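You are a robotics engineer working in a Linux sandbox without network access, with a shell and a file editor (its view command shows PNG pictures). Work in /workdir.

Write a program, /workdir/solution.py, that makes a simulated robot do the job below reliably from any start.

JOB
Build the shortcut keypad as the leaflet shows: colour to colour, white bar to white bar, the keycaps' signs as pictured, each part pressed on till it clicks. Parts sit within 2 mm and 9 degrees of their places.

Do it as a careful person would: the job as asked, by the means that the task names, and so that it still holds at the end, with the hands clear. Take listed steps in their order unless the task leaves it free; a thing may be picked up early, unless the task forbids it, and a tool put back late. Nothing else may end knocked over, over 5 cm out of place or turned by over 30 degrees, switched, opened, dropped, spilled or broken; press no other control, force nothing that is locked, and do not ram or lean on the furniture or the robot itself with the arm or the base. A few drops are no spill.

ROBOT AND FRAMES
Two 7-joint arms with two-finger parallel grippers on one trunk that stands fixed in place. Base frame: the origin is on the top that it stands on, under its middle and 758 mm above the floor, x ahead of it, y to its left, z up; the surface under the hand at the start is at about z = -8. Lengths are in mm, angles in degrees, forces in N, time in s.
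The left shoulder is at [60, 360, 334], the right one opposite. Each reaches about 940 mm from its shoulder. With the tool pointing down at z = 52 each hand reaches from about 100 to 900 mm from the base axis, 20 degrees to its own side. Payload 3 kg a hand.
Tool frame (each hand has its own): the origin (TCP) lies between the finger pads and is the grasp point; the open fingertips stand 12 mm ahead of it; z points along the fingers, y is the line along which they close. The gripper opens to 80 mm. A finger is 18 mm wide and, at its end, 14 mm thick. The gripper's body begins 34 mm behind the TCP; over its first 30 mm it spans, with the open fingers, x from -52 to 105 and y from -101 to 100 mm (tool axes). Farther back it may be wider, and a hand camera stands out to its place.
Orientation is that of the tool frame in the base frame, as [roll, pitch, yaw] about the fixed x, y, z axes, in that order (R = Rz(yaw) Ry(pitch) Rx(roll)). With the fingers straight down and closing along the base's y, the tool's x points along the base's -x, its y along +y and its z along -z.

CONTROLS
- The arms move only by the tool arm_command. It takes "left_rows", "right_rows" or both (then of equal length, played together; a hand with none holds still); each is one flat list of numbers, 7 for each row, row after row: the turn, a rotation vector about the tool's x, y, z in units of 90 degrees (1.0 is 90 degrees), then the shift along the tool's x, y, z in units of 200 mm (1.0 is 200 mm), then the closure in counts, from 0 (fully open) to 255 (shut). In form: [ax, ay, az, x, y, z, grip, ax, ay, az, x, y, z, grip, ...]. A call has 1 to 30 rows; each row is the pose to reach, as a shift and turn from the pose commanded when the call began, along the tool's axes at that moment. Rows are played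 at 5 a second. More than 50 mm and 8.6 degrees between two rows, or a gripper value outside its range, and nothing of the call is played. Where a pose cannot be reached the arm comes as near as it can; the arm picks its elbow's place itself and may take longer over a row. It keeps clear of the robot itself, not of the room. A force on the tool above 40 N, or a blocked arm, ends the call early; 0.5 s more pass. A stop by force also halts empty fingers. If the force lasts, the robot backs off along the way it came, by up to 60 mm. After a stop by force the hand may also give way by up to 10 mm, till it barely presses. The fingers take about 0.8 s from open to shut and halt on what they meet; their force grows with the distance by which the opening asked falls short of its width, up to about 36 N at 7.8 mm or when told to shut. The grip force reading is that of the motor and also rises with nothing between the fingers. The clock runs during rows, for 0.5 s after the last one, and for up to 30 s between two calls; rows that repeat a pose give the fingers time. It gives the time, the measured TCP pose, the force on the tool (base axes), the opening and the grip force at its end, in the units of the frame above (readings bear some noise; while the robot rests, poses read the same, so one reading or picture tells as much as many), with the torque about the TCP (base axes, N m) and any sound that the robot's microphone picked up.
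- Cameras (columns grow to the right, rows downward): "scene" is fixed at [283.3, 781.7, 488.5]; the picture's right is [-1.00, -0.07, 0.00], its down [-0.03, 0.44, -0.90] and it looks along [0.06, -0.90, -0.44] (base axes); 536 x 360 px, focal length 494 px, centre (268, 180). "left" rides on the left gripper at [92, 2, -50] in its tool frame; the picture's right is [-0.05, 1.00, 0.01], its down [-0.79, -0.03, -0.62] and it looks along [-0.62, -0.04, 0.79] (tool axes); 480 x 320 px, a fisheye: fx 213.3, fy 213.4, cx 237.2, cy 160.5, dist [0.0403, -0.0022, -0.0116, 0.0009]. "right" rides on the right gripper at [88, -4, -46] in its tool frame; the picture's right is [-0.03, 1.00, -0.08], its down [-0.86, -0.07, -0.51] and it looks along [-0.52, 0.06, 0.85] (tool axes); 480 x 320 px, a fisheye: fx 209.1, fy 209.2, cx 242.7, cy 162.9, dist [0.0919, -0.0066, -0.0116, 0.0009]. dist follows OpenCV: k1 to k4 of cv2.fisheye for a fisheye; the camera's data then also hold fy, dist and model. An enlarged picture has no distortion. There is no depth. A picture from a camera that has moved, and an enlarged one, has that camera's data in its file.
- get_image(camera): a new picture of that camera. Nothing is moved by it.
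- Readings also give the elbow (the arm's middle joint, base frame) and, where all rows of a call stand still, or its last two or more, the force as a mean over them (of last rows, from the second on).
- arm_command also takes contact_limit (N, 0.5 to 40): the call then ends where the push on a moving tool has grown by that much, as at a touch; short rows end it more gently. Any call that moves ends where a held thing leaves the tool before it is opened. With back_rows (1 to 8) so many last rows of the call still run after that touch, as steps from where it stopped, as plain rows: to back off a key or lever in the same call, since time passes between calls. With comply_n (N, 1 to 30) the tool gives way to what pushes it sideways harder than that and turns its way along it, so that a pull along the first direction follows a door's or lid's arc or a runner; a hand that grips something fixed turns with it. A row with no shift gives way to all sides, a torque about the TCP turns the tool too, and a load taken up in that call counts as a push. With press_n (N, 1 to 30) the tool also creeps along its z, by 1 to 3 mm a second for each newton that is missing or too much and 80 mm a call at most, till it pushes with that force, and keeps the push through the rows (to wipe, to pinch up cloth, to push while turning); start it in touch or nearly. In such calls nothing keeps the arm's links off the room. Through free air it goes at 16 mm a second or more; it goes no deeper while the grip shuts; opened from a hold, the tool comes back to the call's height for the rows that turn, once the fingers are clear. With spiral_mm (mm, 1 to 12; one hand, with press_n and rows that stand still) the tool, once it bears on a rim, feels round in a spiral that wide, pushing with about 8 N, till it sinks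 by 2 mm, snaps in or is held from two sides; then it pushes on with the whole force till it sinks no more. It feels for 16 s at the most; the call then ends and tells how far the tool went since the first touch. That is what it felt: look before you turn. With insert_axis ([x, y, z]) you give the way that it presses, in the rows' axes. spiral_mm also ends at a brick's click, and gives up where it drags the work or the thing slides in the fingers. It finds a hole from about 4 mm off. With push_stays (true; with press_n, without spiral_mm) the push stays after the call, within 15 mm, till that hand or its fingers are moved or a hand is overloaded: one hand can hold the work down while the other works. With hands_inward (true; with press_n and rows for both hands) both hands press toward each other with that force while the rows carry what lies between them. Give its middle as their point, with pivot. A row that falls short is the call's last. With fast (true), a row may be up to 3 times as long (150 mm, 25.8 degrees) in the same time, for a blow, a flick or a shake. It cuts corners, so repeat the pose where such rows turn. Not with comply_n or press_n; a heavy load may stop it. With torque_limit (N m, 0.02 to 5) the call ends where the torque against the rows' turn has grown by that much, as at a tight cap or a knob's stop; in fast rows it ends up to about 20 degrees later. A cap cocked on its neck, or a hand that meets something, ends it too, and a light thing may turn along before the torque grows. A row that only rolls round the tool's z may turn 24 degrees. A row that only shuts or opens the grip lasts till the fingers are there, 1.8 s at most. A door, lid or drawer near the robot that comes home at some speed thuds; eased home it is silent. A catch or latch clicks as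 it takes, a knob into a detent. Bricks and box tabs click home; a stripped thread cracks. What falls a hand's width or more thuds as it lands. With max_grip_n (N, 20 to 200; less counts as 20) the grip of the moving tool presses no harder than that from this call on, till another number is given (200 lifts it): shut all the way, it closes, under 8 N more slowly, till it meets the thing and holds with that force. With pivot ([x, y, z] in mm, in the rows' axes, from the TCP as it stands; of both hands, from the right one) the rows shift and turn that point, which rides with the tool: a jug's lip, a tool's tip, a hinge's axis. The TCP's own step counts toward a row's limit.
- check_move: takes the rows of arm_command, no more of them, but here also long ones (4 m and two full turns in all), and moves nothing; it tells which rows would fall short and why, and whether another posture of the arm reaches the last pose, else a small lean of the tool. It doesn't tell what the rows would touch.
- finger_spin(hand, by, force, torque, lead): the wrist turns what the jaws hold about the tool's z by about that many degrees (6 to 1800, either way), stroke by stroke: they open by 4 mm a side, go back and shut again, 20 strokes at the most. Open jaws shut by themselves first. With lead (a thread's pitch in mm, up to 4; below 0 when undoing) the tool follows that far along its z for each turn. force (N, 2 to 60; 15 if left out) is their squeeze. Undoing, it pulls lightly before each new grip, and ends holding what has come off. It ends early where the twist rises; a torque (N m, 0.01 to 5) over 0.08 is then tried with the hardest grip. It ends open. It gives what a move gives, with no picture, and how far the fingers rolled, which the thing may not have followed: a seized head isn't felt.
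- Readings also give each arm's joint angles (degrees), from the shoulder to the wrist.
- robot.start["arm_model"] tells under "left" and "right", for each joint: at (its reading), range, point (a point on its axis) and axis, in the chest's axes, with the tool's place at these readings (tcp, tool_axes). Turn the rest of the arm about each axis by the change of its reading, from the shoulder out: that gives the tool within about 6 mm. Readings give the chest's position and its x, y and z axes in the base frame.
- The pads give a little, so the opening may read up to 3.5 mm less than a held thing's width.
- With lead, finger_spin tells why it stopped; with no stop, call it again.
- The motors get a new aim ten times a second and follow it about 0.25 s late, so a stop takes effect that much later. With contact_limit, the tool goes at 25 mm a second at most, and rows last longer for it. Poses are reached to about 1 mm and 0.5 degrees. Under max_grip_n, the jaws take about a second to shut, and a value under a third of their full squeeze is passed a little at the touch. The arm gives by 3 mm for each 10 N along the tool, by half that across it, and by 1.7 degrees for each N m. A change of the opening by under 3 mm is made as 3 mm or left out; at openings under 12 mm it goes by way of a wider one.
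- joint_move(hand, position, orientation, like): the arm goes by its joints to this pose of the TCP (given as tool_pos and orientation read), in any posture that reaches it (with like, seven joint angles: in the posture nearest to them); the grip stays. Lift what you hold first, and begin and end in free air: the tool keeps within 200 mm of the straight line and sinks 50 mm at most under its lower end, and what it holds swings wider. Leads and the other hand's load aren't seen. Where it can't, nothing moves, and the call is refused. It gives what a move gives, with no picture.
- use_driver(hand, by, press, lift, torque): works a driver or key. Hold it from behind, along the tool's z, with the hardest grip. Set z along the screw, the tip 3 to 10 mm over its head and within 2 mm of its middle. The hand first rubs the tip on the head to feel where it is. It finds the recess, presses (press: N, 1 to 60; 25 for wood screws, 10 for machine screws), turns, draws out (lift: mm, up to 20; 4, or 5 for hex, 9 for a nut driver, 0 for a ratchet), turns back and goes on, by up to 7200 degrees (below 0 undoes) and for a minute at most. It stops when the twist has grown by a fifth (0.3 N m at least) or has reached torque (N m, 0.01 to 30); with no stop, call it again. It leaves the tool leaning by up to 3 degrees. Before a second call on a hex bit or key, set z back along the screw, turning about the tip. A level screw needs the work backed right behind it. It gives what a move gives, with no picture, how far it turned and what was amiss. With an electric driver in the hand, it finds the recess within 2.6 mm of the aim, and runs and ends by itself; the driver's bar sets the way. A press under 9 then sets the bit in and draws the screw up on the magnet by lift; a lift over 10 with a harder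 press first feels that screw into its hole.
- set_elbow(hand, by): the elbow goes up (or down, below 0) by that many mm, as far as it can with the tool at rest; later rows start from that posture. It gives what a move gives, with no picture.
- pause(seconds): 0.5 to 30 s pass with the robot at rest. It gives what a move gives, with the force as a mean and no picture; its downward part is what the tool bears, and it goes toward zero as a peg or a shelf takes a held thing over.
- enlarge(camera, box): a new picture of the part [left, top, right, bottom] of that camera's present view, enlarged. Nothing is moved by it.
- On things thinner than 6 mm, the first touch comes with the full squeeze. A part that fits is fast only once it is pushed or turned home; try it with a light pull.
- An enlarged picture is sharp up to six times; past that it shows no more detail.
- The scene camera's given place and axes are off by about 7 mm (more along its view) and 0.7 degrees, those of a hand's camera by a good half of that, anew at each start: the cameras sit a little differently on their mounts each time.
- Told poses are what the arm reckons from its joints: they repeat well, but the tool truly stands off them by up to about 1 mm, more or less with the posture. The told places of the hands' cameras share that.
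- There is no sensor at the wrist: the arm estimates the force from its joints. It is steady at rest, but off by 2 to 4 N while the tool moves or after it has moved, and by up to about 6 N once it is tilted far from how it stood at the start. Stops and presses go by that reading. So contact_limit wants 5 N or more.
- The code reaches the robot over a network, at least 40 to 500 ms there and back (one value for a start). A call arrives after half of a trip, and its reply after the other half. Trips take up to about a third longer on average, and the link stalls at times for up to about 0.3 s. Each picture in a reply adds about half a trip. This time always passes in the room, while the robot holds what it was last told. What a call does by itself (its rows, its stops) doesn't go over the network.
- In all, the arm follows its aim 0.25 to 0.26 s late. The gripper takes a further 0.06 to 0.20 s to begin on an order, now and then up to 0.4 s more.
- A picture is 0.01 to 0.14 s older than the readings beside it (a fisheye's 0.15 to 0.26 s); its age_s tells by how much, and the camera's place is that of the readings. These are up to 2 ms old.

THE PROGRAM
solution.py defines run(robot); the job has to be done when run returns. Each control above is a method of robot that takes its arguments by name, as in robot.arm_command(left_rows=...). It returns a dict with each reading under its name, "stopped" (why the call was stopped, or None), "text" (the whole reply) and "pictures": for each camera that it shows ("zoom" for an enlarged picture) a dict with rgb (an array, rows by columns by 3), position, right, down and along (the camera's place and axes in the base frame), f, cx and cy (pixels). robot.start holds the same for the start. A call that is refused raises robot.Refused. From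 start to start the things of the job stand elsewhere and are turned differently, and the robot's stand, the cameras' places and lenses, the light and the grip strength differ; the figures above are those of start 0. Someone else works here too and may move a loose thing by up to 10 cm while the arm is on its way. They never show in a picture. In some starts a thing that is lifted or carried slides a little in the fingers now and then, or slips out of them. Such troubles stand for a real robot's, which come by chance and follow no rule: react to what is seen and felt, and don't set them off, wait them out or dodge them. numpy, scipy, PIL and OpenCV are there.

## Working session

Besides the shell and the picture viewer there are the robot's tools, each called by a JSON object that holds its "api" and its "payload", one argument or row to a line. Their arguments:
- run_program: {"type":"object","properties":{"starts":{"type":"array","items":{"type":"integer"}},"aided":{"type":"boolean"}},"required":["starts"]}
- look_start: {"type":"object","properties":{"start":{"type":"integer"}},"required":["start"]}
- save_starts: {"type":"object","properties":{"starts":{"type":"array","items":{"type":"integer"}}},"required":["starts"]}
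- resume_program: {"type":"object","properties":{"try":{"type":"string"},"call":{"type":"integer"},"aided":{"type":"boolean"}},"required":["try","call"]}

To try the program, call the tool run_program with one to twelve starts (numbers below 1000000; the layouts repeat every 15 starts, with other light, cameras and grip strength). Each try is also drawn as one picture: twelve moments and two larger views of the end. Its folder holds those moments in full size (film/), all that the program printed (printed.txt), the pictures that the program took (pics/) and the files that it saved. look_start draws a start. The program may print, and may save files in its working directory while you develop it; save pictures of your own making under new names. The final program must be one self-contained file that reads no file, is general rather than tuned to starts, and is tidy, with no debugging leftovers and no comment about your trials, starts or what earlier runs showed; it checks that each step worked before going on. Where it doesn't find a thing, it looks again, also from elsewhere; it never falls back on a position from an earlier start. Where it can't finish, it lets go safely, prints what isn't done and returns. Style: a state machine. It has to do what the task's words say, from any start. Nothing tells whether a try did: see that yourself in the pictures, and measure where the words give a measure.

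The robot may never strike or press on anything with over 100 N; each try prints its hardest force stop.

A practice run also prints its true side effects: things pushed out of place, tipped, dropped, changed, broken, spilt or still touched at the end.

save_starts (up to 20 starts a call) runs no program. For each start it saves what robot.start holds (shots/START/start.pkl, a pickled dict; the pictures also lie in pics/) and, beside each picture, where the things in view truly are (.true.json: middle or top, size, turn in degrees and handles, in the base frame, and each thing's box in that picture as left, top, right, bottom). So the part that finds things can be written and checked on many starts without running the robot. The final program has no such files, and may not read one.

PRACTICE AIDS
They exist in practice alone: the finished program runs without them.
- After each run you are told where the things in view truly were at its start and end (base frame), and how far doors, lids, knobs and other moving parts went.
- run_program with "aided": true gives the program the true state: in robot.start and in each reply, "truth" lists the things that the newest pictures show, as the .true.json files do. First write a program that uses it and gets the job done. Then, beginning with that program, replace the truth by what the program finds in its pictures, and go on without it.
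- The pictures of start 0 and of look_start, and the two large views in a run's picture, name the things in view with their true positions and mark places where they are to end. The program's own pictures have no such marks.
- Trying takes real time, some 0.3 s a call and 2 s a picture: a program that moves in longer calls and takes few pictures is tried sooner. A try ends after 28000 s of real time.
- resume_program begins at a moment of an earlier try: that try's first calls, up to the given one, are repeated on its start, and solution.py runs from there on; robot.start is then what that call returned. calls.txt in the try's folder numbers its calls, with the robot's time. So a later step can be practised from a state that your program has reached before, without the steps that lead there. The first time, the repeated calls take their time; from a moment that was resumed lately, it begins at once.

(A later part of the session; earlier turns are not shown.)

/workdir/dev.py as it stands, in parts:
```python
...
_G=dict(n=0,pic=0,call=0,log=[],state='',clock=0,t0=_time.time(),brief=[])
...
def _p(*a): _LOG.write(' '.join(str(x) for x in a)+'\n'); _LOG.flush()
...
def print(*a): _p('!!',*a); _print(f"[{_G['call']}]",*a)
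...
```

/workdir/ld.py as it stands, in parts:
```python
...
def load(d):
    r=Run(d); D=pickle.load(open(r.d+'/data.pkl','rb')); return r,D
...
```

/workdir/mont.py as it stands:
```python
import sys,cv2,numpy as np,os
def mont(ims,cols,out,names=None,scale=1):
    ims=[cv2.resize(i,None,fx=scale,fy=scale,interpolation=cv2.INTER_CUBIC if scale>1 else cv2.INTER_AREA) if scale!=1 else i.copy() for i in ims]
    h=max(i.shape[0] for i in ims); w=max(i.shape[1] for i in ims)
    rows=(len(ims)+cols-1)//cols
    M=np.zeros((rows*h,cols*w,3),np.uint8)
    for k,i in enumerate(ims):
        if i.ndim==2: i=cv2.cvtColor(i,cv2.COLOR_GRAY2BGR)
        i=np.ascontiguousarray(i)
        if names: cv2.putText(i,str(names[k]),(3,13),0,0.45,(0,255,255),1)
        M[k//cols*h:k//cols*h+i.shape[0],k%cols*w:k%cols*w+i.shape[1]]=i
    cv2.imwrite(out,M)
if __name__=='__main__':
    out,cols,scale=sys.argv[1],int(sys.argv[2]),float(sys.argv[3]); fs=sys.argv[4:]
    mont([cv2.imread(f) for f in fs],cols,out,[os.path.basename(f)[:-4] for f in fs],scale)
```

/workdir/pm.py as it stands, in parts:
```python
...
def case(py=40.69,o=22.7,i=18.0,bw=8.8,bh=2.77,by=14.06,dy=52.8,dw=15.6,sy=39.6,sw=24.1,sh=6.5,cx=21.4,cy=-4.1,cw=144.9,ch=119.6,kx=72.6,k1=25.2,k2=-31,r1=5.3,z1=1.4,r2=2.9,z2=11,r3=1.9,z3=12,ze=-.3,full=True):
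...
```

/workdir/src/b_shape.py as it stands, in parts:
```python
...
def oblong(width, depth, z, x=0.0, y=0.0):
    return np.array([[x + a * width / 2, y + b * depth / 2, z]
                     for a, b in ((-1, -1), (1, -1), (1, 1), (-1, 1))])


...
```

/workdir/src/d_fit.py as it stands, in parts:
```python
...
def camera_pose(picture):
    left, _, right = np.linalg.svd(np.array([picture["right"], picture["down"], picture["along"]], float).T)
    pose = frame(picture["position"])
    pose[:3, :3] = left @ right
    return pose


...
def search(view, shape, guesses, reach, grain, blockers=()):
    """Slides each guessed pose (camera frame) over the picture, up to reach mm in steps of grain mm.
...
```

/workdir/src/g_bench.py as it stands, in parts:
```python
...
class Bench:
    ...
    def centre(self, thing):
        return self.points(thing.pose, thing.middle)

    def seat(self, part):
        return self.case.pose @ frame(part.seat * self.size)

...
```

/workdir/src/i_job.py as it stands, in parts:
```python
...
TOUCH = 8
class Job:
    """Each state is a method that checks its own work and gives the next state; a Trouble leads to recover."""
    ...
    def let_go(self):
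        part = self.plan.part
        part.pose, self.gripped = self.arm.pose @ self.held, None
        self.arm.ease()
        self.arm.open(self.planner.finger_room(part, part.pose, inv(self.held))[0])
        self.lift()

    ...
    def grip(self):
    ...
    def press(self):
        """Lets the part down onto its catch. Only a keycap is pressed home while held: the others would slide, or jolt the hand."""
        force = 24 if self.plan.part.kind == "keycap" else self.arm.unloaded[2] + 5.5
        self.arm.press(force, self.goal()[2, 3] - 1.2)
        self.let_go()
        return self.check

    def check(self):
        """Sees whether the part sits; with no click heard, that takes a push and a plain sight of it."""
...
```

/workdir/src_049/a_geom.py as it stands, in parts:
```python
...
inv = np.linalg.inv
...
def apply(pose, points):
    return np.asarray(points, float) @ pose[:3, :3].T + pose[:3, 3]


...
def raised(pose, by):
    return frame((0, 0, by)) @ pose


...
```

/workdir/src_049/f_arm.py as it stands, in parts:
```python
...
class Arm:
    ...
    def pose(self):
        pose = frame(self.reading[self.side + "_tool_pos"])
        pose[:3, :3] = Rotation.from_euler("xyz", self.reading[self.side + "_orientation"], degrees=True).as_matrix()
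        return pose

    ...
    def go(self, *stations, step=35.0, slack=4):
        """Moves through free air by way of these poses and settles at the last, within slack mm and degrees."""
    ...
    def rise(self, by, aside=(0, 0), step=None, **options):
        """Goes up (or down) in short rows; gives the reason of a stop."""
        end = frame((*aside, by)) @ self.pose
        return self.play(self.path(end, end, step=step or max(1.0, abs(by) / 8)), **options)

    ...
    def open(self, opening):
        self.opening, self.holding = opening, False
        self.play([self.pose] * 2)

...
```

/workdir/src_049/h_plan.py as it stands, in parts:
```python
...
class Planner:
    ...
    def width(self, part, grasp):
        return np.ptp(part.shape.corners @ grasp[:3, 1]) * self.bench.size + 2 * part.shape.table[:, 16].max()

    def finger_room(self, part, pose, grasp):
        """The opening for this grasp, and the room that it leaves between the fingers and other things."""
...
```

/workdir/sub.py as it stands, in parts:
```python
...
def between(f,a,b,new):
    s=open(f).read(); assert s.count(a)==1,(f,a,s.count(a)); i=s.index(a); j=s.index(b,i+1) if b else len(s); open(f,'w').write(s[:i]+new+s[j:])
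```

{"api": "run_program", "payload": {
  "starts": [133,132,144,145,146,147,149,150,151,153]
}}

```text
start 133: the program ran to its end; ended at 825 s after 632 calls; force stops 0; side effects: none; picture: runs/050_start133/film.png
truly, at the start (base frame, mm): keypad case middle [325.0, 126.0, 10.0], turned 5.0 degrees; red key switch middle [324.0, -64.0, 25.0], turned 121.0 degrees; red keycap middle [263.0, -1.0, 23.0], turned 163.0 degrees; green key switch middle [211.0, -117.0, 25.0], turned -33.0 degrees; green keycap middle [274.0, -81.0, 23.0], turned 42.0 degrees; yellow key switch middle [334.0, -14.0, 25.0], turned 24.0 degrees; yellow keycap middle [261.0, -42.0, 23.0], turned 167.0 degrees; blue key switch middle [216.0, -63.0, 25.0], turned -107.0 degrees; blue keycap middle [223.0, -20.0, 23.0], turned -133.0 degrees; orange key switch middle [313.0, -105.0, 25.0], turned 43.0 degrees; orange keycap middle [266.0, -116.0, 23.0], turned 68.0 degrees; purple key switch middle [209.0, 18.0, 25.0], turned 178.0 degrees; purple keycap middle [331.0, 21.0, 23.0], turned 21.0 degrees; volume knob middle [210.0, -153.0, 25.0], turned -170.0 degrees; volume knob middle [279.0, -160.0, 25.0], turned -137.0 degrees; display middle [340.0, -146.0, 25.0], turned 92.0 degrees
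truly, at the end (base frame, mm): keypad case middle [326.0, 126.0, 10.0], turned 5.0 degrees; red key switch middle [273.0, 126.0, 16.0], turned 5.0 degrees; red keycap middle [273.0, 126.0, 26.0], turned 94.0 degrees; green keycap middle [304.0, 128.0, 26.0], turned 4.0 degrees; yellow keycap middle [335.0, 131.0, 26.0], turned -175.0 degrees; blue key switch middle [276.0, 85.0, 16.0], turned 5.0 degrees; blue keycap middle [276.0, 85.0, 26.0], turned -176.0 degrees; orange keycap middle [307.0, 87.0, 26.0], turned 4.0 degrees; purple keycap middle [339.0, 90.0, 26.0], turned 5.0 degrees; volume knob middle [375.0, 160.0, 24.0], turned -79.0 degrees; volume knob middle [380.0, 103.0, 24.0], turned -12.0 degrees; display middle [301.0, 168.0, 15.0], turned 5.0 degrees; keypad leaflet middle [515.0, -45.0, 131.0], turned -102.0 degrees; keypad parts board middle [265.0, -74.0, 9.0], turned -89.0 degrees; laptop lid middle [393.0, 406.0, 9.0], turned to -0.0 degrees (shut 0.0, open 110.0); laptop middle [393.0, 406.0, 0.0], turned -99.0 degrees
truly, parts that move: laptop lid turns from 0 (shut) to 110 (open) degrees: -0 at the start, -0 to -0 on the way, -0 at the end
[632] The keypad is built.
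['calibrate', 'survey', 'push:display', 'push:yellow switch', 'push:green switch', 'push:red switch', 'push:purple switch', 'push:orange switch', 'push:blue switch', 'push:knob', 'push:knob'] pics 162 real 772

start 132: the program ran to its end; ended at 1040 s after 753 calls; force stops 0; side effects: none; picture: runs/050_start132/film.png
truly, at the start (base frame, mm): keypad case middle [259.0, 300.0, 15.0], turned 136.0 degrees; red key switch middle [187.0, 59.0, 29.0], turned 83.0 degrees; red keycap middle [197.0, -61.0, 27.0], turned -114.0 degrees; green key switch middle [290.0, 138.0, 29.0], turned -69.0 degrees; green keycap middle [267.0, 15.0, 27.0], turned 8.0 degrees; yellow key switch middle [194.0, 122.0, 29.0], turned -11.0 degrees; yellow keycap middle [309.0, 33.0, 27.0], turned 46.0 degrees; blue key switch middle [294.0, 100.0, 29.0], turned 0.0 degrees; blue keycap middle [302.0, 69.0, 27.0], turned 99.0 degrees; orange key switch middle [245.0, 101.0, 29.0], turned 115.0 degrees; orange keycap middle [248.0, 60.0, 27.0], turned 162.0 degrees; purple key switch middle [204.0, -2.0, 29.0], turned -126.0 degrees; purple keycap middle [238.0, 134.0, 27.0], turned 139.0 degrees; volume knob middle [186.0, 92.0, 30.0], turned -166.0 degrees; volume knob middle [267.0, -42.0, 30.0], turned 1.0 degrees; display middle [321.0, -32.0, 29.0], turned 78.0 degrees
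truly, at the end (base frame, mm): keypad case middle [280.0, 289.0, 15.0], turned 124.0 degrees; red key switch middle [307.0, 243.0, 21.0], turned 124.0 degrees; red keycap middle [307.0, 243.0, 30.0], turned -56.0 degrees; green key switch middle [289.0, 269.0, 21.0], turned 124.0 degrees; green keycap middle [289.0, 269.0, 30.0], turned 125.0 degrees; yellow key switch middle [272.0, 294.0, 21.0], turned 124.0 degrees; yellow keycap middle [272.0, 294.0, 30.0], turned 124.0 degrees; blue key switch middle [340.0, 266.0, 21.0], turned 124.0 degrees; blue keycap middle [340.0, 266.0, 30.0], turned -56.0 degrees; orange key switch middle [323.0, 292.0, 21.0], turned 124.0 degrees; orange keycap middle [323.0, 292.0, 30.0], turned 34.0 degrees; purple key switch middle [305.0, 317.0, 21.0], turned 124.0 degrees; purple keycap middle [305.0, 317.0, 30.0], turned 124.0 degrees; volume knob middle [227.0, 315.0, 29.0], turned -131.0 degrees; volume knob middle [274.0, 346.0, 29.0], turned 66.0 degrees; display middle [256.0, 246.0, 20.0], turned 124.0 degrees
[753] The keypad is built.
['calibrate', 'find_case', 'find_case', 'survey', 'push:display', 'push:yellow switch', 'set_down:green switch', 'push:green switch', 'push:red switch', 'push:purple switch', 'push:orange switch', 'push:blue switch', 'push:knob', 'push:knob'] pics 173 real 983

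start 144: the program ran to its end; ended at 847 s after 694 calls; force stops 0; side effects: none; picture: runs/050_start144/film.png
truly, at the start (base frame, mm): keypad case middle [212.0, 258.0, 7.0], turned -162.0 degrees; red key switch middle [296.0, 113.0, 22.0], turned -158.0 degrees; red keycap middle [292.0, -15.0, 20.0], turned 76.0 degrees; green key switch middle [247.0, 81.0, 22.0], turned -86.0 degrees; green keycap middle [238.0, 111.0, 20.0], turned -167.0 degrees; yellow key switch middle [235.0, -31.0, 22.0], turned -134.0 degrees; yellow keycap middle [304.0, 27.0, 20.0], turned 106.0 degrees; blue key switch middle [174.0, 13.0, 22.0], turned -176.0 degrees; blue keycap middle [249.0, -72.0, 20.0], turned 11.0 degrees; orange key switch middle [247.0, 30.0, 22.0], turned 43.0 degrees; orange keycap middle [196.0, 115.0, 20.0], turned 155.0 degrees; purple key switch middle [301.0, 63.0, 22.0], turned 82.0 degrees; purple keycap middle [181.0, -19.0, 20.0], turned 23.0 degrees; volume knob middle [190.0, -49.0, 22.0], turned -128.0 degrees; volume knob middle [186.0, 79.0, 22.0], turned -169.0 degrees; display middle [293.0, -63.0, 22.0], turned 92.0 degrees
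truly, at the end (base frame, mm): keypad case middle [230.0, 237.0, 7.0], turned -146.0 degrees; red key switch middle [277.0, 263.0, 13.0], turned -146.0 degrees; red keycap middle [277.0, 263.0, 23.0], turned 34.0 degrees; green keycap middle [250.0, 246.0, 23.0], turned -146.0 degrees; yellow keycap middle [224.0, 228.0, 23.0], turned -147.0 degrees; blue keycap middle [254.0, 298.0, 23.0], turned 34.0 degrees; orange keycap middle [227.0, 280.0, 23.0], turned -146.0 degrees; purple key switch middle [201.0, 263.0, 13.0], turned -146.0 degrees; purple keycap middle [201.0, 263.0, 23.0], turned 34.0 degrees; volume knob middle [171.0, 231.0, 21.0], turned -130.0 degrees; volume knob middle [203.0, 183.0, 21.0], turned -105.0 degrees; display middle [273.0, 212.0, 12.0], turned -146.0 degrees; keypad parts board middle [235.0, 25.0, 5.0], turned -88.0 degrees; keypad leaflet middle [583.0, 120.0, 131.0], turned -85.0 degrees
[694] The keypad is built.
['calibrate', 'find_case', 'survey', 'push:display', 'push:yellow switch', 'push:green switch', 'push:red switch', 'push:purple switch', 'push:orange switch', 'push:blue switch', 'push:knob', 'push:knob'] pics 173 real 829

start 145: the program ran to its end; ended at 807 s after 639 calls; force stops 1, the hardest at 40 N; side effects: none; picture: runs/050_start145/film.png
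truly, at the start (base frame, mm): keypad case middle [248.0, 107.0, 10.0], turned -1.0 degrees; red key switch middle [340.0, -54.0, 24.0], turned 53.0 degrees; red keycap middle [206.0, -82.0, 23.0], turned -54.0 degrees; green key switch middle [271.0, -91.0, 24.0], turned 126.0 degrees; green keycap middle [234.0, 5.0, 23.0], turned -122.0 degrees; yellow key switch middle [326.0, -148.0, 24.0], turned -100.0 degrees; yellow keycap middle [283.0, -57.0, 23.0], turned 98.0 degrees; blue key switch middle [203.0, -120.0, 24.0], turned -163.0 degrees; blue keycap middle [241.0, -149.0, 23.0], turned -41.0 degrees; orange key switch middle [347.0, -23.0, 24.0], turned -109.0 degrees; orange keycap middle [230.0, -51.0, 23.0], turned 88.0 degrees; purple key switch middle [296.0, 5.0, 24.0], turned -132.0 degrees; purple keycap middle [324.0, -90.0, 23.0], turned 172.0 degrees; volume knob middle [181.0, -172.0, 25.0], turned -25.0 degrees; volume knob middle [236.0, -184.0, 25.0], turned -33.0 degrees; display middle [307.0, -189.0, 24.0], turned 79.0 degrees
truly, at the end (base frame, mm): keypad case middle [247.0, 108.0, 10.0], turned -2.0 degrees; green keycap middle [226.0, 113.0, 26.0], turned -2.0 degrees; yellow keycap middle [256.0, 112.0, 26.0], turned 179.0 degrees; orange keycap middle [224.0, 73.0, 26.0], turned 88.0 degrees; purple keycap middle [255.0, 72.0, 26.0], turned 179.0 degrees; volume knob middle [296.0, 80.0, 24.0], turned 7.0 degrees; volume knob middle [298.0, 135.0, 24.0], turned 54.0 degrees; display middle [227.0, 152.0, 15.0], turned -2.0 degrees; keypad parts board middle [270.0, -95.0, 8.0], turned -101.0 degrees; keypad leaflet middle [541.0, 24.0, 117.0], turned -87.0 degrees; laptop lid middle [290.0, 419.0, 10.0], turned to -0.0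 degrees (shut 0.0, open 110.0); laptop middle [290.0, 419.0, 0.0], turned -83.0 degrees
truly, parts that move: laptop lid turns from 0 (shut) to 110 (open) degrees: -0 at the start, -0 to -0 on the way, -0 at the end
[639] The keypad is built.
['calibrate', 'survey', 'push:display', 'push:yellow switch', 'push:green switch', 'push:red switch', 'push:purple switch', 'push:orange switch', 'push:blue switch', 'push:knob', 'push:knob'] pics 163 real 759

start 146: the program ran to its end; ended at 918 s after 722 calls; force stops 0; side effects: none; picture: runs/050_start146/film.png
truly, at the start (base frame, mm): keypad case middle [277.0, 193.0, 7.0], turned 136.0 degrees; red key switch middle [240.0, 36.0, 21.0], turned 97.0 degrees; red keycap middle [303.0, -61.0, 19.0], turned 131.0 degrees; green key switch middle [285.0, 6.0, 21.0], turned 76.0 degrees; green keycap middle [320.0, 21.0, 19.0], turned 177.0 degrees; yellow key switch middle [271.0, -73.0, 21.0], turned 164.0 degrees; yellow keycap middle [339.0, 59.0, 19.0], turned -133.0 degrees; blue key switch middle [367.0, -7.0, 21.0], turned -113.0 degrees; blue keycap middle [249.0, -12.0, 19.0], turned 107.0 degrees; orange key switch middle [269.0, -38.0, 21.0], turned -171.0 degrees; orange keycap middle [311.0, -23.0, 19.0], turned -81.0 degrees; purple key switch middle [269.0, 50.0, 21.0], turned -107.0 degrees; purple keycap middle [354.0, -52.0, 19.0], turned 173.0 degrees; volume knob middle [286.0, -119.0, 21.0], turned 135.0 degrees; volume knob middle [323.0, -98.0, 21.0], turned -3.0 degrees; display middle [363.0, -101.0, 21.0], turned 109.0 degrees
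truly, at the end (base frame, mm): keypad case middle [276.0, 194.0, 7.0], turned 137.0 degrees; red key switch middle [310.0, 157.0, 13.0], turned 137.0 degrees; red keycap middle [310.0, 157.0, 22.0], turned 47.0 degrees; green key switch middle [289.0, 178.0, 13.0], turned 137.0 degrees; green keycap middle [289.0, 178.0, 22.0], turned 136.0 degrees; yellow key switch middle [267.0, 198.0, 13.0], turned 137.0 degrees; yellow keycap middle [267.0, 198.0, 22.0], turned -43.0 degrees; blue key switch middle [337.0, 186.0, 13.0], turned 137.0 degrees; blue keycap middle [337.0, 186.0, 22.0], turned -43.0 degrees; orange key switch middle [315.0, 206.0, 13.0], turned 137.0 degrees; orange keycap middle [315.0, 206.0, 22.0], turned 136.0 degrees; purple key switch middle [294.0, 226.0, 13.0], turned 137.0 degrees; purple keycap middle [294.0, 226.0, 22.0], turned 136.0 degrees; volume knob middle [259.0, 247.0, 20.0], turned 148.0 degrees; volume knob middle [222.0, 208.0, 20.0], turned 13.0 degrees; display middle [263.0, 150.0, 12.0], turned 136.0 degrees
[722] The keypad is built.
['calibrate', 'survey', 'push:display', 'push:yellow switch', 'push:green switch', 'set_down:red switch', 'push:red switch', 'push:purple switch', 'push:orange switch', 'set_down:blue switch', 'push:blue switch', 'push:knob', 'push:knob'] pics 168 real 882

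start 147: the program ran to its end; ended at 1141 s after 745 calls; force stops 0; side effects: none; picture: runs/050_start147/film.png
truly, at the start (base frame, mm): keypad case middle [259.0, 300.0, 15.0], turned 136.0 degrees; red key switch middle [187.0, 59.0, 29.0], turned 83.0 degrees; red keycap middle [197.0, -62.0, 27.0], turned -114.0 degrees; green key switch middle [290.0, 138.0, 29.0], turned -69.0 degrees; green keycap middle [267.0, 15.0, 27.0], turned 8.0 degrees; yellow key switch middle [194.0, 122.0, 29.0], turned -11.0 degrees; yellow keycap middle [309.0, 32.0, 27.0], turned 46.0 degrees; blue key switch middle [294.0, 100.0, 29.0], turned 0.0 degrees; blue keycap middle [302.0, 69.0, 27.0], turned 99.0 degrees; orange key switch middle [245.0, 101.0, 29.0], turned 115.0 degrees; orange keycap middle [248.0, 60.0, 27.0], turned 162.0 degrees; purple key switch middle [204.0, -2.0, 29.0], turned -126.0 degrees; purple keycap middle [238.0, 134.0, 27.0], turned 139.0 degrees; volume knob middle [186.0, 92.0, 30.0], turned -166.0 degrees; volume knob middle [267.0, -42.0, 30.0], turned 1.0 degrees; display middle [321.0, -32.0, 29.0], turned 78.0 degrees
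truly, at the end (base frame, mm): keypad case middle [284.0, 289.0, 15.0], turned 128.0 degrees; red keycap middle [313.0, 245.0, 30.0], turned -52.0 degrees; green key switch middle [294.0, 270.0, 21.0], turned 128.0 degrees; green keycap middle [294.0, 270.0, 30.0], turned 128.0 degrees; yellow keycap middle [275.0, 294.0, 30.0], turned 128.0 degrees; blue keycap middle [345.0, 270.0, 30.0], turned -52.0 degrees; orange keycap middle [326.0, 295.0, 30.0], turned 38.0 degrees; purple keycap middle [307.0, 319.0, 30.0], turned 128.0 degrees; volume knob middle [229.0, 312.0, 29.0], turned -126.0 degrees; volume knob middle [274.0, 346.0, 29.0], turned 99.0 degrees; display middle [262.0, 245.0, 20.0], turned 128.0 degrees; keypad parts board middle [244.0, 48.0, 13.0], turned -85.0 degrees; keypad leaflet middle [529.0, 206.0, 128.0], turned -82.0 degrees
[745] The keypad is built.
['calibrate', 'find_case', 'survey', 'push:display', 'find_case', 'push:yellow switch', 'set_down:green switch', 'push:green switch', 'push:red switch', 'push:purple switch', 'push:orange switch', 'push:blue switch', 'push:knob', 'push:knob'] pics 171 real 1027

start 149: the program ran to its end; ended at 1007 s after 799 calls; force stops 0; side effects: none; picture: runs/050_start149/film.png
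truly, at the start (base frame, mm): keypad case middle [187.0, 101.0, 11.0], turned -95.0 degrees; red keycap middle [293.0, -72.0, 24.0], turned 115.0 degrees; green keycap middle [244.0, -127.0, 24.0], turned -102.0 degrees; yellow keycap middle [286.0, -173.0, 24.0], turned -53.0 degrees; blue keycap middle [298.0, -129.0, 24.0], turned 145.0 degrees; orange keycap middle [312.0, -30.0, 24.0], turned -32.0 degrees; volume knob middle [153.0, -216.0, 27.0], turned 120.0 degrees; volume knob middle [203.0, -230.0, 27.0], turned -64.0 degrees; display middle [280.0, -220.0, 26.0], turned 84.0 degrees; pencil middle [515.0, -308.0, 76.0], turned -108.0 degrees; keypad leaflet middle [463.0, -15.0, 133.0], turned -91.0 degrees; pencil middle [519.0, -272.0, 76.0], turned 72.0 degrees; desk lamp middle [353.0, -522.0, 223.0], turned -130.0 degrees; pen pot middle [517.0, -290.0, 47.0], turned -101.0 degrees; desk lamp switch middle [379.0, -604.0, 17.0], slid to -0.0 (shut 0.0, open 2.0); notebook cover middle [244.0, -379.0, 12.0], turned to -0.0 degrees (shut 0.0, open 170.0)
truly, at the end (base frame, mm): keypad case middle [186.0, 101.0, 11.0], turned -95.0 degrees; red keycap middle [195.0, 154.0, 27.0], turned 175.0 degrees; green keycap middle [192.0, 122.0, 27.0], turned -94.0 degrees; yellow keycap middle [190.0, 91.0, 27.0], turned 85.0 degrees; blue keycap middle [153.0, 157.0, 27.0], turned -94.0 degrees; orange keycap middle [151.0, 125.0, 27.0], turned 85.0 degrees; purple keycap middle [148.0, 94.0, 27.0], turned 176.0 degrees; volume knob middle [155.0, 51.0, 25.0], turned 115.0 degrees; volume knob middle [212.0, 47.0, 25.0], turned -38.0 degrees; display middle [232.0, 119.0, 16.0], turned -95.0 degrees; keypad leaflet middle [463.0, -15.0, 133.0],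 turned -91.0 degrees; keypad parts board middle [236.0, -126.0, 10.0], turned -97.0 degrees
truly, parts that move: desk lamp switch slides from 0 (shut) to 2 (open) mm: -0 at the start, -0 to -0 on the way, -0 at the end; notebook cover turns from 0 (shut) to 170 (open) degrees: -0 at the start, -0 to -0 on the way, -0 at the end; laptop lid turns from 0 (shut) to 110 (open) degrees: -0 at the start, -0 to -0 on the way, -0 at the end; wide desk drawer slides from 0 (shut) to 340 (open) mm: 0 at the start, 0 to 0 on the way, 0 at the end; small desk drawer slides from 0 (shut) to 340 (open) mm: 0 at the start, 0 to 0 on the way, 0 at the end
[132] Setback in carry: stopped in row 24 (left hand): the held thing left the tool; the commanded pose is now the measured one
[799] The keypad is built.
['calibrate', 'survey', 'push:display', 'survey', 'set_down:yellow switch', 'set_down:yellow switch', 'push:yellow switch', 'push:green switch', 'push:red switch', 'push:purple switch', 'push:orange switch', 'calibrate', 'push:blue switch', 'push:knob', 'push:knob'] pics 183 real 1011

start 150: the program ran to its end; ended at 878 s after 722 calls; force stops 1, the hardest at 49 N; side effects: none; picture: runs/050_start150/film.png
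truly, at the start (base frame, mm): keypad case middle [241.0, 143.0, 8.0], turned -107.0 degrees; red key switch middle [150.0, -74.0, 23.0], turned -109.0 degrees; red keycap middle [281.0, -14.0, 21.0], turned -119.0 degrees; green key switch middle [193.0, -131.0, 23.0], turned 162.0 degrees; green keycap middle [155.0, -26.0, 21.0], turned -110.0 degrees; yellow key switch middle [260.0, -55.0, 23.0], turned 73.0 degrees; yellow keycap middle [202.0, -90.0, 21.0], turned -6.0 degrees; blue key switch middle [132.0, -131.0, 23.0], turned 36.0 degrees; blue keycap middle [236.0, -111.0, 21.0], turned -83.0 degrees; orange key switch middle [168.0, 9.0, 23.0], turned 7.0 degrees; orange keycap middle [206.0, -48.0, 21.0], turned -53.0 degrees; purple key switch middle [223.0, -13.0, 23.0], turned 19.0 degrees; purple keycap middle [251.0, -152.0, 21.0], turned -170.0 degrees; volume knob middle [132.0, -166.0, 23.0], turned 83.0 degrees; volume knob middle [176.0, -199.0, 23.0], turned -13.0 degrees; display middle [242.0, -206.0, 22.0], turned 84.0 degrees
truly, at the end (base frame, mm): keypad case middle [241.0, 143.0, 8.0], turned -107.0 degrees; red keycap middle [260.0, 193.0, 24.0], turned -107.0 degrees; green keycap middle [251.0, 163.0, 24.0], turned -107.0 degrees; yellow keycap middle [242.0, 133.0, 24.0], turned 73.0 degrees; blue keycap middle [221.0, 205.0, 24.0], turned -107.0 degrees; orange keycap middle [212.0, 175.0, 24.0], turned -17.0 degrees; purple keycap middle [203.0, 145.0, 24.0], turned -107.0 degrees; volume knob middle [200.0, 102.0, 22.0], turned 96.0 degrees; volume knob middle [254.0, 85.0, 22.0], turned 0.0 degrees; display middle [289.0, 151.0, 13.0], turned -107.0 degrees; keypad parts board middle [195.0, -103.0, 6.0], turned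 -103.0 degrees; keypad leaflet middle [568.0, -15.0, 118.0], turned -109.0 degrees; laptop lid middle [394.0, 395.0, 7.0], turned to -0.0 degrees (shut 0.0, open 110.0); laptop middle [394.0, 395.0, -2.0], turned -100.0 degrees
truly, parts that move: laptop lid turns from 0 (shut) to 110 (open) degrees: -0 at the start, -0 to -0 on the way, -0 at the end
[722] The keypad is built.
['calibrate', 'survey', 'push:display', 'push:yellow switch', 'push:green switch', 'push:red switch', 'push:purple switch', 'push:orange switch', 'calibrate', 'push:blue switch', 'push:knob', 'push:knob'] pics 168 real 801

start 151: the program ran to its end; ended at 1065 s after 732 calls; force stops 0; side effects: none; picture: runs/050_start151/film.png
truly, at the start (base frame, mm): keypad case middle [321.0, -156.0, 6.0], turned 20.0 degrees; red key switch middle [341.0, -360.0, 21.0], turned 16.0 degrees; red keycap middle [396.0, -362.0, 19.0], turned -97.0 degrees; green key switch middle [354.0, -411.0, 21.0], turned -8.0 degrees; green keycap middle [343.0, -321.0, 19.0], turned 154.0 degrees; yellow key switch middle [385.0, -315.0, 21.0], turned 143.0 degrees; yellow keycap middle [332.0, -452.0, 19.0], turned 9.0 degrees; blue key switch middle [415.0, -388.0, 21.0], turned 40.0 degrees; blue keycap middle [432.0, -417.0, 19.0], turned 1.0 degrees; orange key switch middle [382.0, -431.0, 21.0], turned 39.0 degrees; orange keycap middle [289.0, -376.0, 19.0], turned -13.0 degrees; purple key switch middle [285.0, -345.0, 21.0], turned 8.0 degrees; purple keycap middle [319.0, -399.0, 19.0], turned -16.0 degrees; volume knob middle [316.0, -510.0, 21.0], turned 77.0 degrees; volume knob middle [394.0, -488.0, 21.0], turned 37.0 degrees; display middle [432.0, -472.0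, 21.0], turned 107.0 degrees
truly, at the end (base frame, mm): keypad case middle [321.0, -156.0, 6.0], turned 20.0 degrees; red key switch middle [271.0, -170.0, 13.0], turned 20.0 degrees; red keycap middle [271.0, -170.0, 22.0], turned 20.0 degrees; green key switch middle [300.0, -160.0, 13.0], turned 20.0 degrees; green keycap middle [300.0, -160.0, 22.0], turned 20.0 degrees; yellow key switch middle [329.0, -149.0, 13.0], turned 20.0 degrees; yellow keycap middle [329.0, -149.0, 22.0], turned 20.0 degrees; blue key switch middle [285.0, -208.0, 13.0], turned 20.0 degrees; blue keycap middle [285.0, -208.0, 22.0], turned -160.0 degrees; orange key switch middle [314.0, -198.0, 13.0], turned 20.0 degrees; orange keycap middle [314.0, -198.0, 22.0], turned -70.0 degrees; purple keycap middle [343.0, -187.0, 22.0], turned 21.0 degrees; volume knob middle [359.0, -112.0, 20.0], turned 157.0 degrees; volume knob middle [378.0, -164.0, 20.0], turned 58.0 degrees; display middle [287.0, -123.0, 11.0], turned 20.0 degrees; keypad leaflet middle [598.0, -207.0, 116.0], turned -73.0 degrees
[574] Setback in carry: stopped in row 9 (right hand): the arm was blocked (arm near the robot's body); the commanded pose is now the measured one
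[732] The keypad is built.
['calibrate', 'survey', 'push:display', 'push:yellow switch', 'push:red switch', 'calibrate', 'push:purple switch', 'push:orange switch', 'set_down:blue switch', 'push:blue switch', 'set_down:orange keycap', 'push:knob', 'push:knob'] pics 171 real 921

start 153: the program ran to its end; ended at 1465 s after 932 calls; force stops 0; side effects: none; picture: runs/050_start153/film.png
truly, at the start (base frame, mm): keypad case middle [260.0, -185.0, 9.0], turned 100.0 degrees; red key switch middle [308.0, -315.0, 24.0], turned 5.0 degrees; red keycap middle [418.0, -397.0, 22.0], turned -143.0 degrees; green key switch middle [371.0, -310.0, 24.0], turned 130.0 degrees; green keycap middle [451.0, -413.0, 22.0], turned -77.0 degrees; yellow key switch middle [335.0, -412.0, 24.0], turned -157.0 degrees; yellow keycap middle [430.0, -291.0, 22.0], turned 135.0 degrees; blue key switch middle [325.0, -372.0, 24.0], turned -46.0 degrees; blue keycap middle [385.0, -433.0, 22.0], turned 132.0 degrees; orange key switch middle [332.0, -442.0, 24.0], turned 86.0 degrees; orange keycap middle [370.0, -344.0, 22.0], turned 88.0 degrees; purple key switch middle [434.0, -343.0, 24.0], turned -159.0 degrees; purple keycap middle [379.0, -376.0, 22.0], turned 100.0 degrees; volume knob middle [339.0, -476.0, 24.0], turned -39.0 degrees; volume knob middle [405.0, -480.0, 24.0], turned -166.0 degrees; display middle [447.0, -469.0, 23.0], turned 100.0 degrees
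truly, at the end (base frame, mm): keypad case middle [260.0, -187.0, 9.0], turned 99.0 degrees; red key switch middle [264.0, -239.0, 15.0], turned 99.0 degrees; red keycap middle [264.0, -239.0, 25.0], turned 8.0 degrees; green key switch middle [259.0, -208.0, 15.0], turned 99.0 degrees; green keycap middle [259.0, -208.0, 25.0], turned 99.0 degrees; yellow key switch middle [255.0, -178.0, 15.0], turned 98.0 degrees; yellow keycap middle [255.0, -178.0, 25.0], turned -81.0 degrees; blue key switch middle [304.0, -233.0, 15.0], turned 99.0 degrees; blue keycap middle [304.0, -233.0, 25.0], turned 98.0 degrees; orange key switch middle [300.0, -202.0, 15.0], turned 99.0 degrees; orange keycap middle [300.0, -202.0, 25.0], turned 99.0 degrees; purple key switch middle [295.0, -171.0, 15.0], turned 99.0 degrees; purple keycap middle [295.0, -171.0, 25.0], turned 99.0 degrees; volume knob middle [279.0, -132.0, 23.0], turned 29.0 degrees; volume knob middle [223.0, -140.0, 23.0], turned -98.0 degrees; display middle [220.0, -214.0, 14.0], turned 99.0 degrees
[218] Setback in carry: the arm fell short of its pose
[482] Setback in carry: stopped in row 11 (right hand): the held thing left the tool; the commanded pose is now the measured one
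[932] The keypad is built.
['calibrate', 'survey', 'set_down:display', 'calibrate', 'push:display', 'set_down:yellow switch', 'push:yellow switch', 'push:green switch', 'push:red switch', 'set_down:purple switch', 'push:purple switch', 'push:orange switch', 'survey', 'set_down:blue switch', 'push:blue switch', 'set_down:green keycap', 'push:knob', 'push:knob'] pics 181 real 1219
```

```bash
cd /workdir && cp -r src src_050; for r in runs/050*; do echo -n "${r#runs/}:$(grep -c snap $r/log.txt)/$(grep -c 'pop' $r/log.txt) "; done; echo; for r in 050_start145 050_start150; do echo "#### $r"; grep -B12 -A3 "passed its limit" runs/$r/log.txt | grep -E "#|==|STAND" | sed -e 's/  */ /g' | cut -c1-170; done
```

```text
050_start132:15/0 050_start133:15/0 050_start144:15/0 050_start145:15/0 050_start146:15/0 050_start147:15/0 050_start149:15/0 050_start150:15/0 050_start151:15/0 050_start153:15/0 
#### 050_start145
 STAND yellow switch 1.09 [-0.17 0.09 1.25][-0. -0. -0.3]
== push call 155 t=212 real=208 left yellow switch
 #156 3r [257.8, 114.6, 46.3] F [0.5, 0.4, 2.0] gap 0.0 
 #157 2r [257.7, 114.6, 46.2] F [0.4, 0.3, 2.1] gap 0.0 
 #158 10r [257.9, 115.0, 36.5] F [-1.7, 0.7, 5.4] gap 0.0 
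 #159 4r [258.0, 115.0, 36.3] F [-2.7, 1.2, 12.5] gap 0.0 
 #160 4r [257.6, 114.9, 36.1] F [0.3, 2.0, 19.6] gap 0.0 
 #161 4r [257.5, 115.2, 35.3] F [-0.4, 0.6, 0.4] gap 0.0 ['heard: snap', 'stopped in row 4 (left hand): the force on the tool passed its limit at 40 N (the readings are f
 #162 3r [257.3, 115.3, 58.8] F [-1.1, 0.4, 1.5] gap 0.0 
 #163 2r [257.4, 115.3, 58.7] F [-1.1, 0.6, 1.3] gap 30.0 
== check call 163 t=226 real=217 left yellow switch
#### 050_start150
 STAND knob 1.33 [-0.47 -0.03 1.74][ 0. -0. -0.]
== push call 705 t=856 real=783 left knob
 #706 3r [203.4, 100.7, 51.4] F [0.1, 0.0, -2.6] gap 0.0 
 #707 2r [203.4, 100.8, 51.4] F [0.1, 0.1, -2.7] gap 0.0 
 #708 10r [202.8, 101.1, 43.1] F [0.8, 1.8, 0.4] gap 0.0 
 #709 4r [202.8, 101.0, 42.8] F [1.5, 3.7, 12.1] gap 0.0 
 #710 4r [202.5, 101.5, 42.1] F [1.6, 1.3, -1.7] gap 0.0 ['heard: snap', 'stopped in row 3 (left hand): the force on the tool passed its limit at 49 N (the readings are f
 #711 3r [202.9, 101.6, 56.3] F [0.7, 0.4, -1.5] gap 0.0 
 #712 2r [202.9, 101.5, 56.3] F [0.7, 0.4, -1.5] gap 30.0 
== check call 712 t=867 real=792 left knob
```

```bash
cd /workdir && cat > t61.py <<'E'
exec(open('rp.py').read())
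import re
R=[]
for d in sorted(glob.glob('runs/0[2-4]*')):
    try: D=pickle.load(open(d+'/fits.pkl','rb')); L=open(d+'/log.txt').read().split('\n')
    except Exception: continue
    if not any('TOUCH' in l for l in L): continue
    byv={e['view']:e for e in D['log']}
    for l in L:
        if l.startswith('== '): w=l.split(); st=w[1]; name=' '.join(w[7:])
        m=re.search(r'find_held v(\d+)',l)
        if m: vid=int(m.group(1))
        m=re.search(r'#(\d+) (\d+)r.*?\[([-\d.]+), ([-\d.]+), ([-\d.]+)\] F \[([-\d.]+), ([-\d.]+), ([-\d.]+)\] gap ([\d.]+)',l)
        if m:
            v=np.array([float(x) for x in m.groups()])
            if 'snap' in l and st=='press' and name.split()[-1] in('display','switch'):
                V=D['views'][vid]; tool=camera_pose(V['pic'])@inv(V['told']); tool[2,3]=min(prev[4]-1.1,v[4])
                low=apply(tool,oblong(18,v[8]+28,12))[:,2].min()-(byv[vid]['level']-.3)
                s=re.search(r'limit at (\d+)',l); R.append((round(low,1),d[5:],name,prev[7],int(s.group(1)) if s else 0))
            prev=v
R.sort(); print(len(R),np.percentile([x[0] for x in R],[1,5,25,50,75]))
for i,x in enumerate(R):
    if x[4] or (x[2]=='display' and x[0]<.6): print(i,*x)
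E
python t61.py
```

```text
Traceback (most recent call last):
  File "/workdir/t61.py", line 17, in <module>
    V=D['views'][vid]; tool=camera_pose(V['pic'])@inv(V['told']); tool[2,3]=min(prev[4]-1.1,v[4])
                 ^^^
NameError: name 'vid' is not defined. Did you mean: 'id'?
```

```bash
cd /workdir && sed -i -e "s/m=re.search(r'find_held v(\\\\d+)',l)/m=re.search(r'^   \\\\w+ v(\\\\d+) ',l)/" t61.py && grep -n "vid=" -B1 t61.py && python t61.py
```

```text
11-        m=re.search(r'^   \w+ v(\d+) ',l)
12:        if m: vid=int(m.group(1))
549 [-0.5  0.2  0.9  1.3  1.6]
5 -0.5 031_start55 orange switch 24.3 40
16 -0.2 031_start56 yellow switch 21.9 66
37 0.3 038_start74 display 17.3 0
58 0.5 048_start131 display 14.4 0
493 1.9 049_start133 display 19.7 105
```

```bash
cd /workdir && cat > e.py <<'E'
from sub import *
between('src/i_job.py','    def press(self):','    def check(self):','''    def press(self):
        """Presses a keycap or a knob home. A part that sinks into the case is only let down onto its catch,
        to be pushed from above: in the grip, its click could jolt the hand or dash the fingers on the case."""
        arm, part = self.arm, self.plan.part
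        if part.round:
            arm.opening = 0
        arm.press(24 if part.seat[2] > 0 else arm.unloaded[2] + 5.5, self.goal()[2, 3] - 1.2)
        self.let_go()
        return self.check

''')
E
python e.py && cat > x9.py <<'E'
PATIENCE=8
_oc=Job.check
def _check(self):
    r=_oc(self)
    if self.plan.part.seated:
        self.cycles=getattr(self,'cycles',0)+1
        return self.finish if self.cycles>=30 else self.pull
    return r
Job.check=_check
def _pull(self):
    arm,part,b=self.arm,self.plan.part,self.bench
    _p(f"== pull call {_G['call']} t=0 real=0 x display")
    goal=raised(b.seat(part)@self.plan.grasp,-.3)
    arm.open(self.planner.finger_room(part,part.pose,self.plan.grasp)[0])
    arm.go(raised(goal,14)); arm.centre(goal,.5); arm.rise(goal[2,3]-arm.pose[2,3],contact_limit=TOUCH)
    arm.grip(self.planner.width(part,self.plan.grasp)); o=arm.opening; arm.opening=0
    self.held=self.gripped=inv(arm.pose)@b.seat(part)
    for _ in range(7):
        arm.rise(1.8)
        if 'pop' in str(arm.reading.get('heard')): break
    else:
        print('no pop'); self.let_go(); return self.finish
    arm.opening=o; part.seated=False; self.probes=self.pushes=0
    part.pose=arm.pose@self.held; arm.rise(9-(part.pose-b.seat(part))[2,3])
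    return self.align
Job.pull=_pull
E
./mk.sh x9.py
```

```text
2109 solution.py
```

{"api": "run_program", "payload": {
  "starts": [133,132,140,125],
  "aided": true
}}

```text
start 133: the program ran to its end; ended at 211 s after 195 calls; force stops 0; side effects: none; picture: runs/051_start133/film.png
truly, at the start (base frame, mm): keypad case middle [325.0, 126.0, 10.0], turned 5.0 degrees; red key switch middle [324.0, -64.0, 25.0], turned 121.0 degrees; red keycap middle [263.0, -1.0, 23.0], turned 163.0 degrees; green key switch middle [211.0, -117.0, 25.0], turned -33.0 degrees; green keycap middle [274.0, -81.0, 23.0], turned 42.0 degrees; yellow key switch middle [334.0, -14.0, 25.0], turned 24.0 degrees; yellow keycap middle [261.0, -42.0, 23.0], turned 167.0 degrees; blue key switch middle [216.0, -63.0, 25.0], turned -107.0 degrees; blue keycap middle [223.0, -20.0, 23.0], turned -133.0 degrees; orange key switch middle [313.0, -105.0, 25.0], turned 43.0 degrees; orange keycap middle [266.0, -116.0, 23.0], turned 68.0 degrees; purple key switch middle [209.0, 18.0, 25.0], turned 178.0 degrees; purple keycap middle [331.0, 21.0, 23.0], turned 21.0 degrees; volume knob middle [210.0, -153.0, 25.0], turned -170.0 degrees; volume knob middle [279.0, -160.0, 25.0], turned -137.0 degrees; display middle [340.0, -146.0, 25.0], turned 92.0 degrees
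truly, at the end (base frame, mm): keypad case middle [325.0, 128.0, 10.0], turned 4.0 degrees; red key switch middle [324.0, -64.0, 25.0], turned 121.0 degrees; red keycap middle [263.0, -1.0, 23.0], turned 163.0 degrees; green key switch middle [211.0, -117.0, 25.0], turned -33.0 degrees; green keycap middle [274.0, -81.0, 23.0], turned 42.0 degrees; yellow key switch middle [334.0, -14.0, 25.0], turned 24.0 degrees; yellow keycap middle [261.0, -42.0, 23.0], turned 167.0 degrees; blue key switch middle [216.0, -63.0, 25.0], turned -107.0 degrees; blue keycap middle [223.0, -20.0, 23.0], turned -133.0 degrees; orange key switch middle [313.0, -105.0, 25.0], turned 43.0 degrees; orange keycap middle [266.0, -116.0, 23.0], turned 68.0 degrees; purple key switch middle [209.0, 18.0, 25.0], turned 178.0 degrees; purple keycap middle [331.0, 21.0, 23.0], turned 21.0 degrees; volume knob middle [210.0, -153.0, 25.0], turned -170.0 degrees; volume knob middle [279.0, -160.0, 25.0], turned -137.0 degrees; display middle [301.0, 170.0, 15.0], turned 4.0 degrees
[128] no pop
[195] Not fitted: yellow switch, green switch, red switch, purple switch, orange switch, blue switch, yellow keycap, green keycap, red keycap, purple keycap, orange keycap, blue keycap, knob, knob
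['calibrate', 'survey', 'push:display'] pics 35 real 188

start 132: the program ran to its end; ended at 159 s after 97 calls; force stops 0; side effects: none; picture: runs/051_start132/film.png
truly, at the start (base frame, mm): keypad case middle [259.0, 300.0, 15.0], turned 136.0 degrees; red key switch middle [187.0, 59.0, 29.0], turned 83.0 degrees; red keycap middle [197.0, -61.0, 27.0], turned -114.0 degrees; green key switch middle [290.0, 138.0, 29.0], turned -69.0 degrees; green keycap middle [267.0, 15.0, 27.0], turned 8.0 degrees; yellow key switch middle [194.0, 122.0, 29.0], turned -11.0 degrees; yellow keycap middle [309.0, 33.0, 27.0], turned 46.0 degrees; blue key switch middle [294.0, 100.0, 29.0], turned 0.0 degrees; blue keycap middle [302.0, 69.0, 27.0], turned 99.0 degrees; orange key switch middle [245.0, 101.0, 29.0], turned 115.0 degrees; orange keycap middle [248.0, 60.0, 27.0], turned 162.0 degrees; purple key switch middle [204.0, -2.0, 29.0], turned -126.0 degrees; purple keycap middle [238.0, 134.0, 27.0], turned 139.0 degrees; volume knob middle [186.0, 92.0, 30.0], turned -166.0 degrees; volume knob middle [267.0, -42.0, 30.0], turned 1.0 degrees; display middle [321.0, -32.0, 29.0], turned 78.0 degrees
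truly, at the end (base frame, mm): keypad case middle [281.0, 288.0, 15.0], turned 124.0 degrees; red key switch middle [187.0, 59.0, 29.0], turned 83.0 degrees; red keycap middle [197.0, -61.0, 27.0], turned -114.0 degrees; green key switch middle [290.0, 138.0, 29.0], turned -69.0 degrees; green keycap middle [267.0, 15.0, 27.0], turned 8.0 degrees; yellow key switch middle [194.0, 122.0, 29.0], turned -11.0 degrees; yellow keycap middle [309.0, 33.0, 27.0], turned 46.0 degrees; blue key switch middle [294.0, 100.0, 29.0], turned 0.0 degrees; blue keycap middle [302.0, 69.0, 27.0], turned 99.0 degrees; orange key switch middle [245.0, 101.0, 29.0], turned 115.0 degrees; orange keycap middle [248.0, 60.0, 27.0], turned 162.0 degrees; purple key switch middle [204.0, -2.0, 29.0], turned -126.0 degrees; purple keycap middle [238.0, 134.0, 27.0], turned 139.0 degrees; volume knob middle [186.0, 92.0, 30.0], turned -166.0 degrees; volume knob middle [267.0, -42.0, 30.0], turned 1.0 degrees; display middle [321.0, -32.0, 29.0], turned 78.0 degrees
[97] Not fitted: display, yellow switch, green switch, red switch, purple switch, orange switch, blue switch, yellow keycap, green keycap, red keycap, purple keycap, orange keycap, blue keycap, knob, knob
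['calibrate', 'find_case', 'find_case'] pics 18 real 114

start 140: the program ran to its end; ended at 194 s after 144 calls; force stops 0; side effects: none; picture: runs/051_start140/film.png
truly, at the start (base frame, mm): keypad case middle [258.0, 177.0, 14.0], turned -107.0 degrees; red key switch middle [238.0, -47.0, 29.0], turned 45.0 degrees; red keycap middle [341.0, -20.0, 27.0], turned 15.0 degrees; green key switch middle [244.0, -79.0, 29.0], turned 34.0 degrees; green keycap middle [310.0, -42.0, 27.0], turned -118.0 degrees; yellow key switch middle [311.0, 5.0, 29.0], turned 115.0 degrees; yellow keycap middle [350.0, -102.0, 27.0], turned -172.0 degrees; blue key switch middle [271.0, 63.0, 29.0], turned 57.0 degrees; blue keycap middle [297.0, -94.0, 27.0], turned -96.0 degrees; orange key switch middle [321.0, 41.0, 29.0], turned -139.0 degrees; orange keycap middle [347.0, -69.0, 27.0], turned 94.0 degrees; purple key switch middle [247.0, 0.0, 29.0], turned 152.0 degrees; purple keycap middle [370.0, 26.0, 27.0], turned 126.0 degrees; volume knob middle [227.0, -144.0, 29.0], turned 171.0 degrees; volume knob middle [286.0, -136.0, 29.0], turned -16.0 degrees; display middle [318.0, -156.0, 29.0], turned 76.0 degrees
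truly, at the end (base frame, mm): keypad case middle [259.0, 178.0, 14.0], turned -107.0 degrees; red key switch middle [238.0, -47.0, 29.0], turned 46.0 degrees; red keycap middle [341.0, -20.0, 27.0], turned 15.0 degrees; green key switch middle [244.0, -80.0, 29.0], turned 34.0 degrees; green keycap middle [310.0, -42.0, 27.0], turned -118.0 degrees; yellow key switch middle [312.0, 5.0, 29.0], turned 115.0 degrees; yellow keycap middle [350.0, -102.0, 27.0], turned -172.0 degrees; blue key switch middle [271.0, 63.0, 29.0], turned 58.0 degrees; blue keycap middle [298.0, -94.0, 27.0], turned -96.0 degrees; orange key switch middle [321.0, 41.0, 29.0], turned -139.0 degrees; orange keycap middle [348.0, -69.0, 27.0], turned 94.0 degrees; purple key switch middle [247.0, -1.0, 29.0], turned 152.0 degrees; purple keycap middle [370.0, 26.0, 27.0], turned 126.0 degrees; volume knob middle [228.0, -144.0, 29.0], turned 171.0 degrees; volume knob middle [287.0, -136.0, 29.0], turned -16.0 degrees; display middle [307.0, 186.0, 19.0], turned -106.0 degrees
[138] no pop
[144] Not fitted: yellow switch, green switch, red switch, purple switch, orange switch, blue switch, yellow keycap, green keycap, red keycap, purple keycap, orange keycap, blue keycap, knob, knob
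['calibrate', 'survey', 'push:display'] pics 33 real 168

start 125: the program ran to its end; ended at 202 s after 137 calls; force stops 0; side effects: none; picture: runs/051_start125/film.png
truly, at the start (base frame, mm): keypad case middle [258.0, 177.0, 14.0], turned -107.0 degrees; red key switch middle [238.0, -47.0, 29.0], turned 45.0 degrees; red keycap middle [341.0, -19.0, 27.0], turned 15.0 degrees; green key switch middle [244.0, -79.0, 29.0], turned 34.0 degrees; green keycap middle [310.0, -42.0, 27.0], turned -118.0 degrees; yellow key switch middle [311.0, 5.0, 29.0], turned 115.0 degrees; yellow keycap middle [350.0, -102.0, 27.0], turned -172.0 degrees; blue key switch middle [271.0, 63.0, 29.0], turned 57.0 degrees; blue keycap middle [297.0, -94.0, 27.0], turned -96.0 degrees; orange key switch middle [321.0, 42.0, 29.0], turned -139.0 degrees; orange keycap middle [347.0, -69.0, 27.0], turned 94.0 degrees; purple key switch middle [247.0, 0.0, 29.0], turned 152.0 degrees; purple keycap middle [370.0, 26.0, 27.0], turned 126.0 degrees; volume knob middle [227.0, -144.0, 29.0], turned 171.0 degrees; volume knob middle [286.0, -136.0, 29.0], turned -16.0 degrees; display middle [318.0, -156.0, 29.0], turned 76.0 degrees
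truly, at the end (base frame, mm): keypad case middle [259.0, 177.0, 14.0], turned -107.0 degrees; red key switch middle [238.0, -47.0, 29.0], turned 45.0 degrees; red keycap middle [341.0, -19.0, 27.0], turned 15.0 degrees; green key switch middle [244.0, -79.0, 29.0], turned 34.0 degrees; green keycap middle [310.0, -42.0, 27.0], turned -118.0 degrees; yellow key switch middle [311.0, 5.0, 29.0], turned 115.0 degrees; yellow keycap middle [350.0, -102.0, 27.0], turned -172.0 degrees; blue key switch middle [271.0, 63.0, 29.0], turned 57.0 degrees; blue keycap middle [297.0, -94.0, 27.0], turned -96.0 degrees; orange key switch middle [321.0, 42.0, 29.0], turned -139.0 degrees; orange keycap middle [347.0, -69.0, 27.0], turned 94.0 degrees; purple key switch middle [247.0, 0.0, 29.0], turned 152.0 degrees; purple keycap middle [370.0, 26.0, 27.0], turned 126.0 degrees; volume knob middle [227.0, -144.0, 29.0], turned 171.0 degrees; volume knob middle [286.0, -136.0, 29.0], turned -16.0 degrees; display middle [308.0, 185.0, 19.0], turned -107.0 degrees
[131] no pop
[137] Not fitted: yellow switch, green switch, red switch, purple switch, orange switch, blue switch, yellow keycap, green keycap, red keycap, purple keycap, orange keycap, blue keycap, knob, knob
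['calibrate', 'survey', 'push:display'] pics 32 real 167
```

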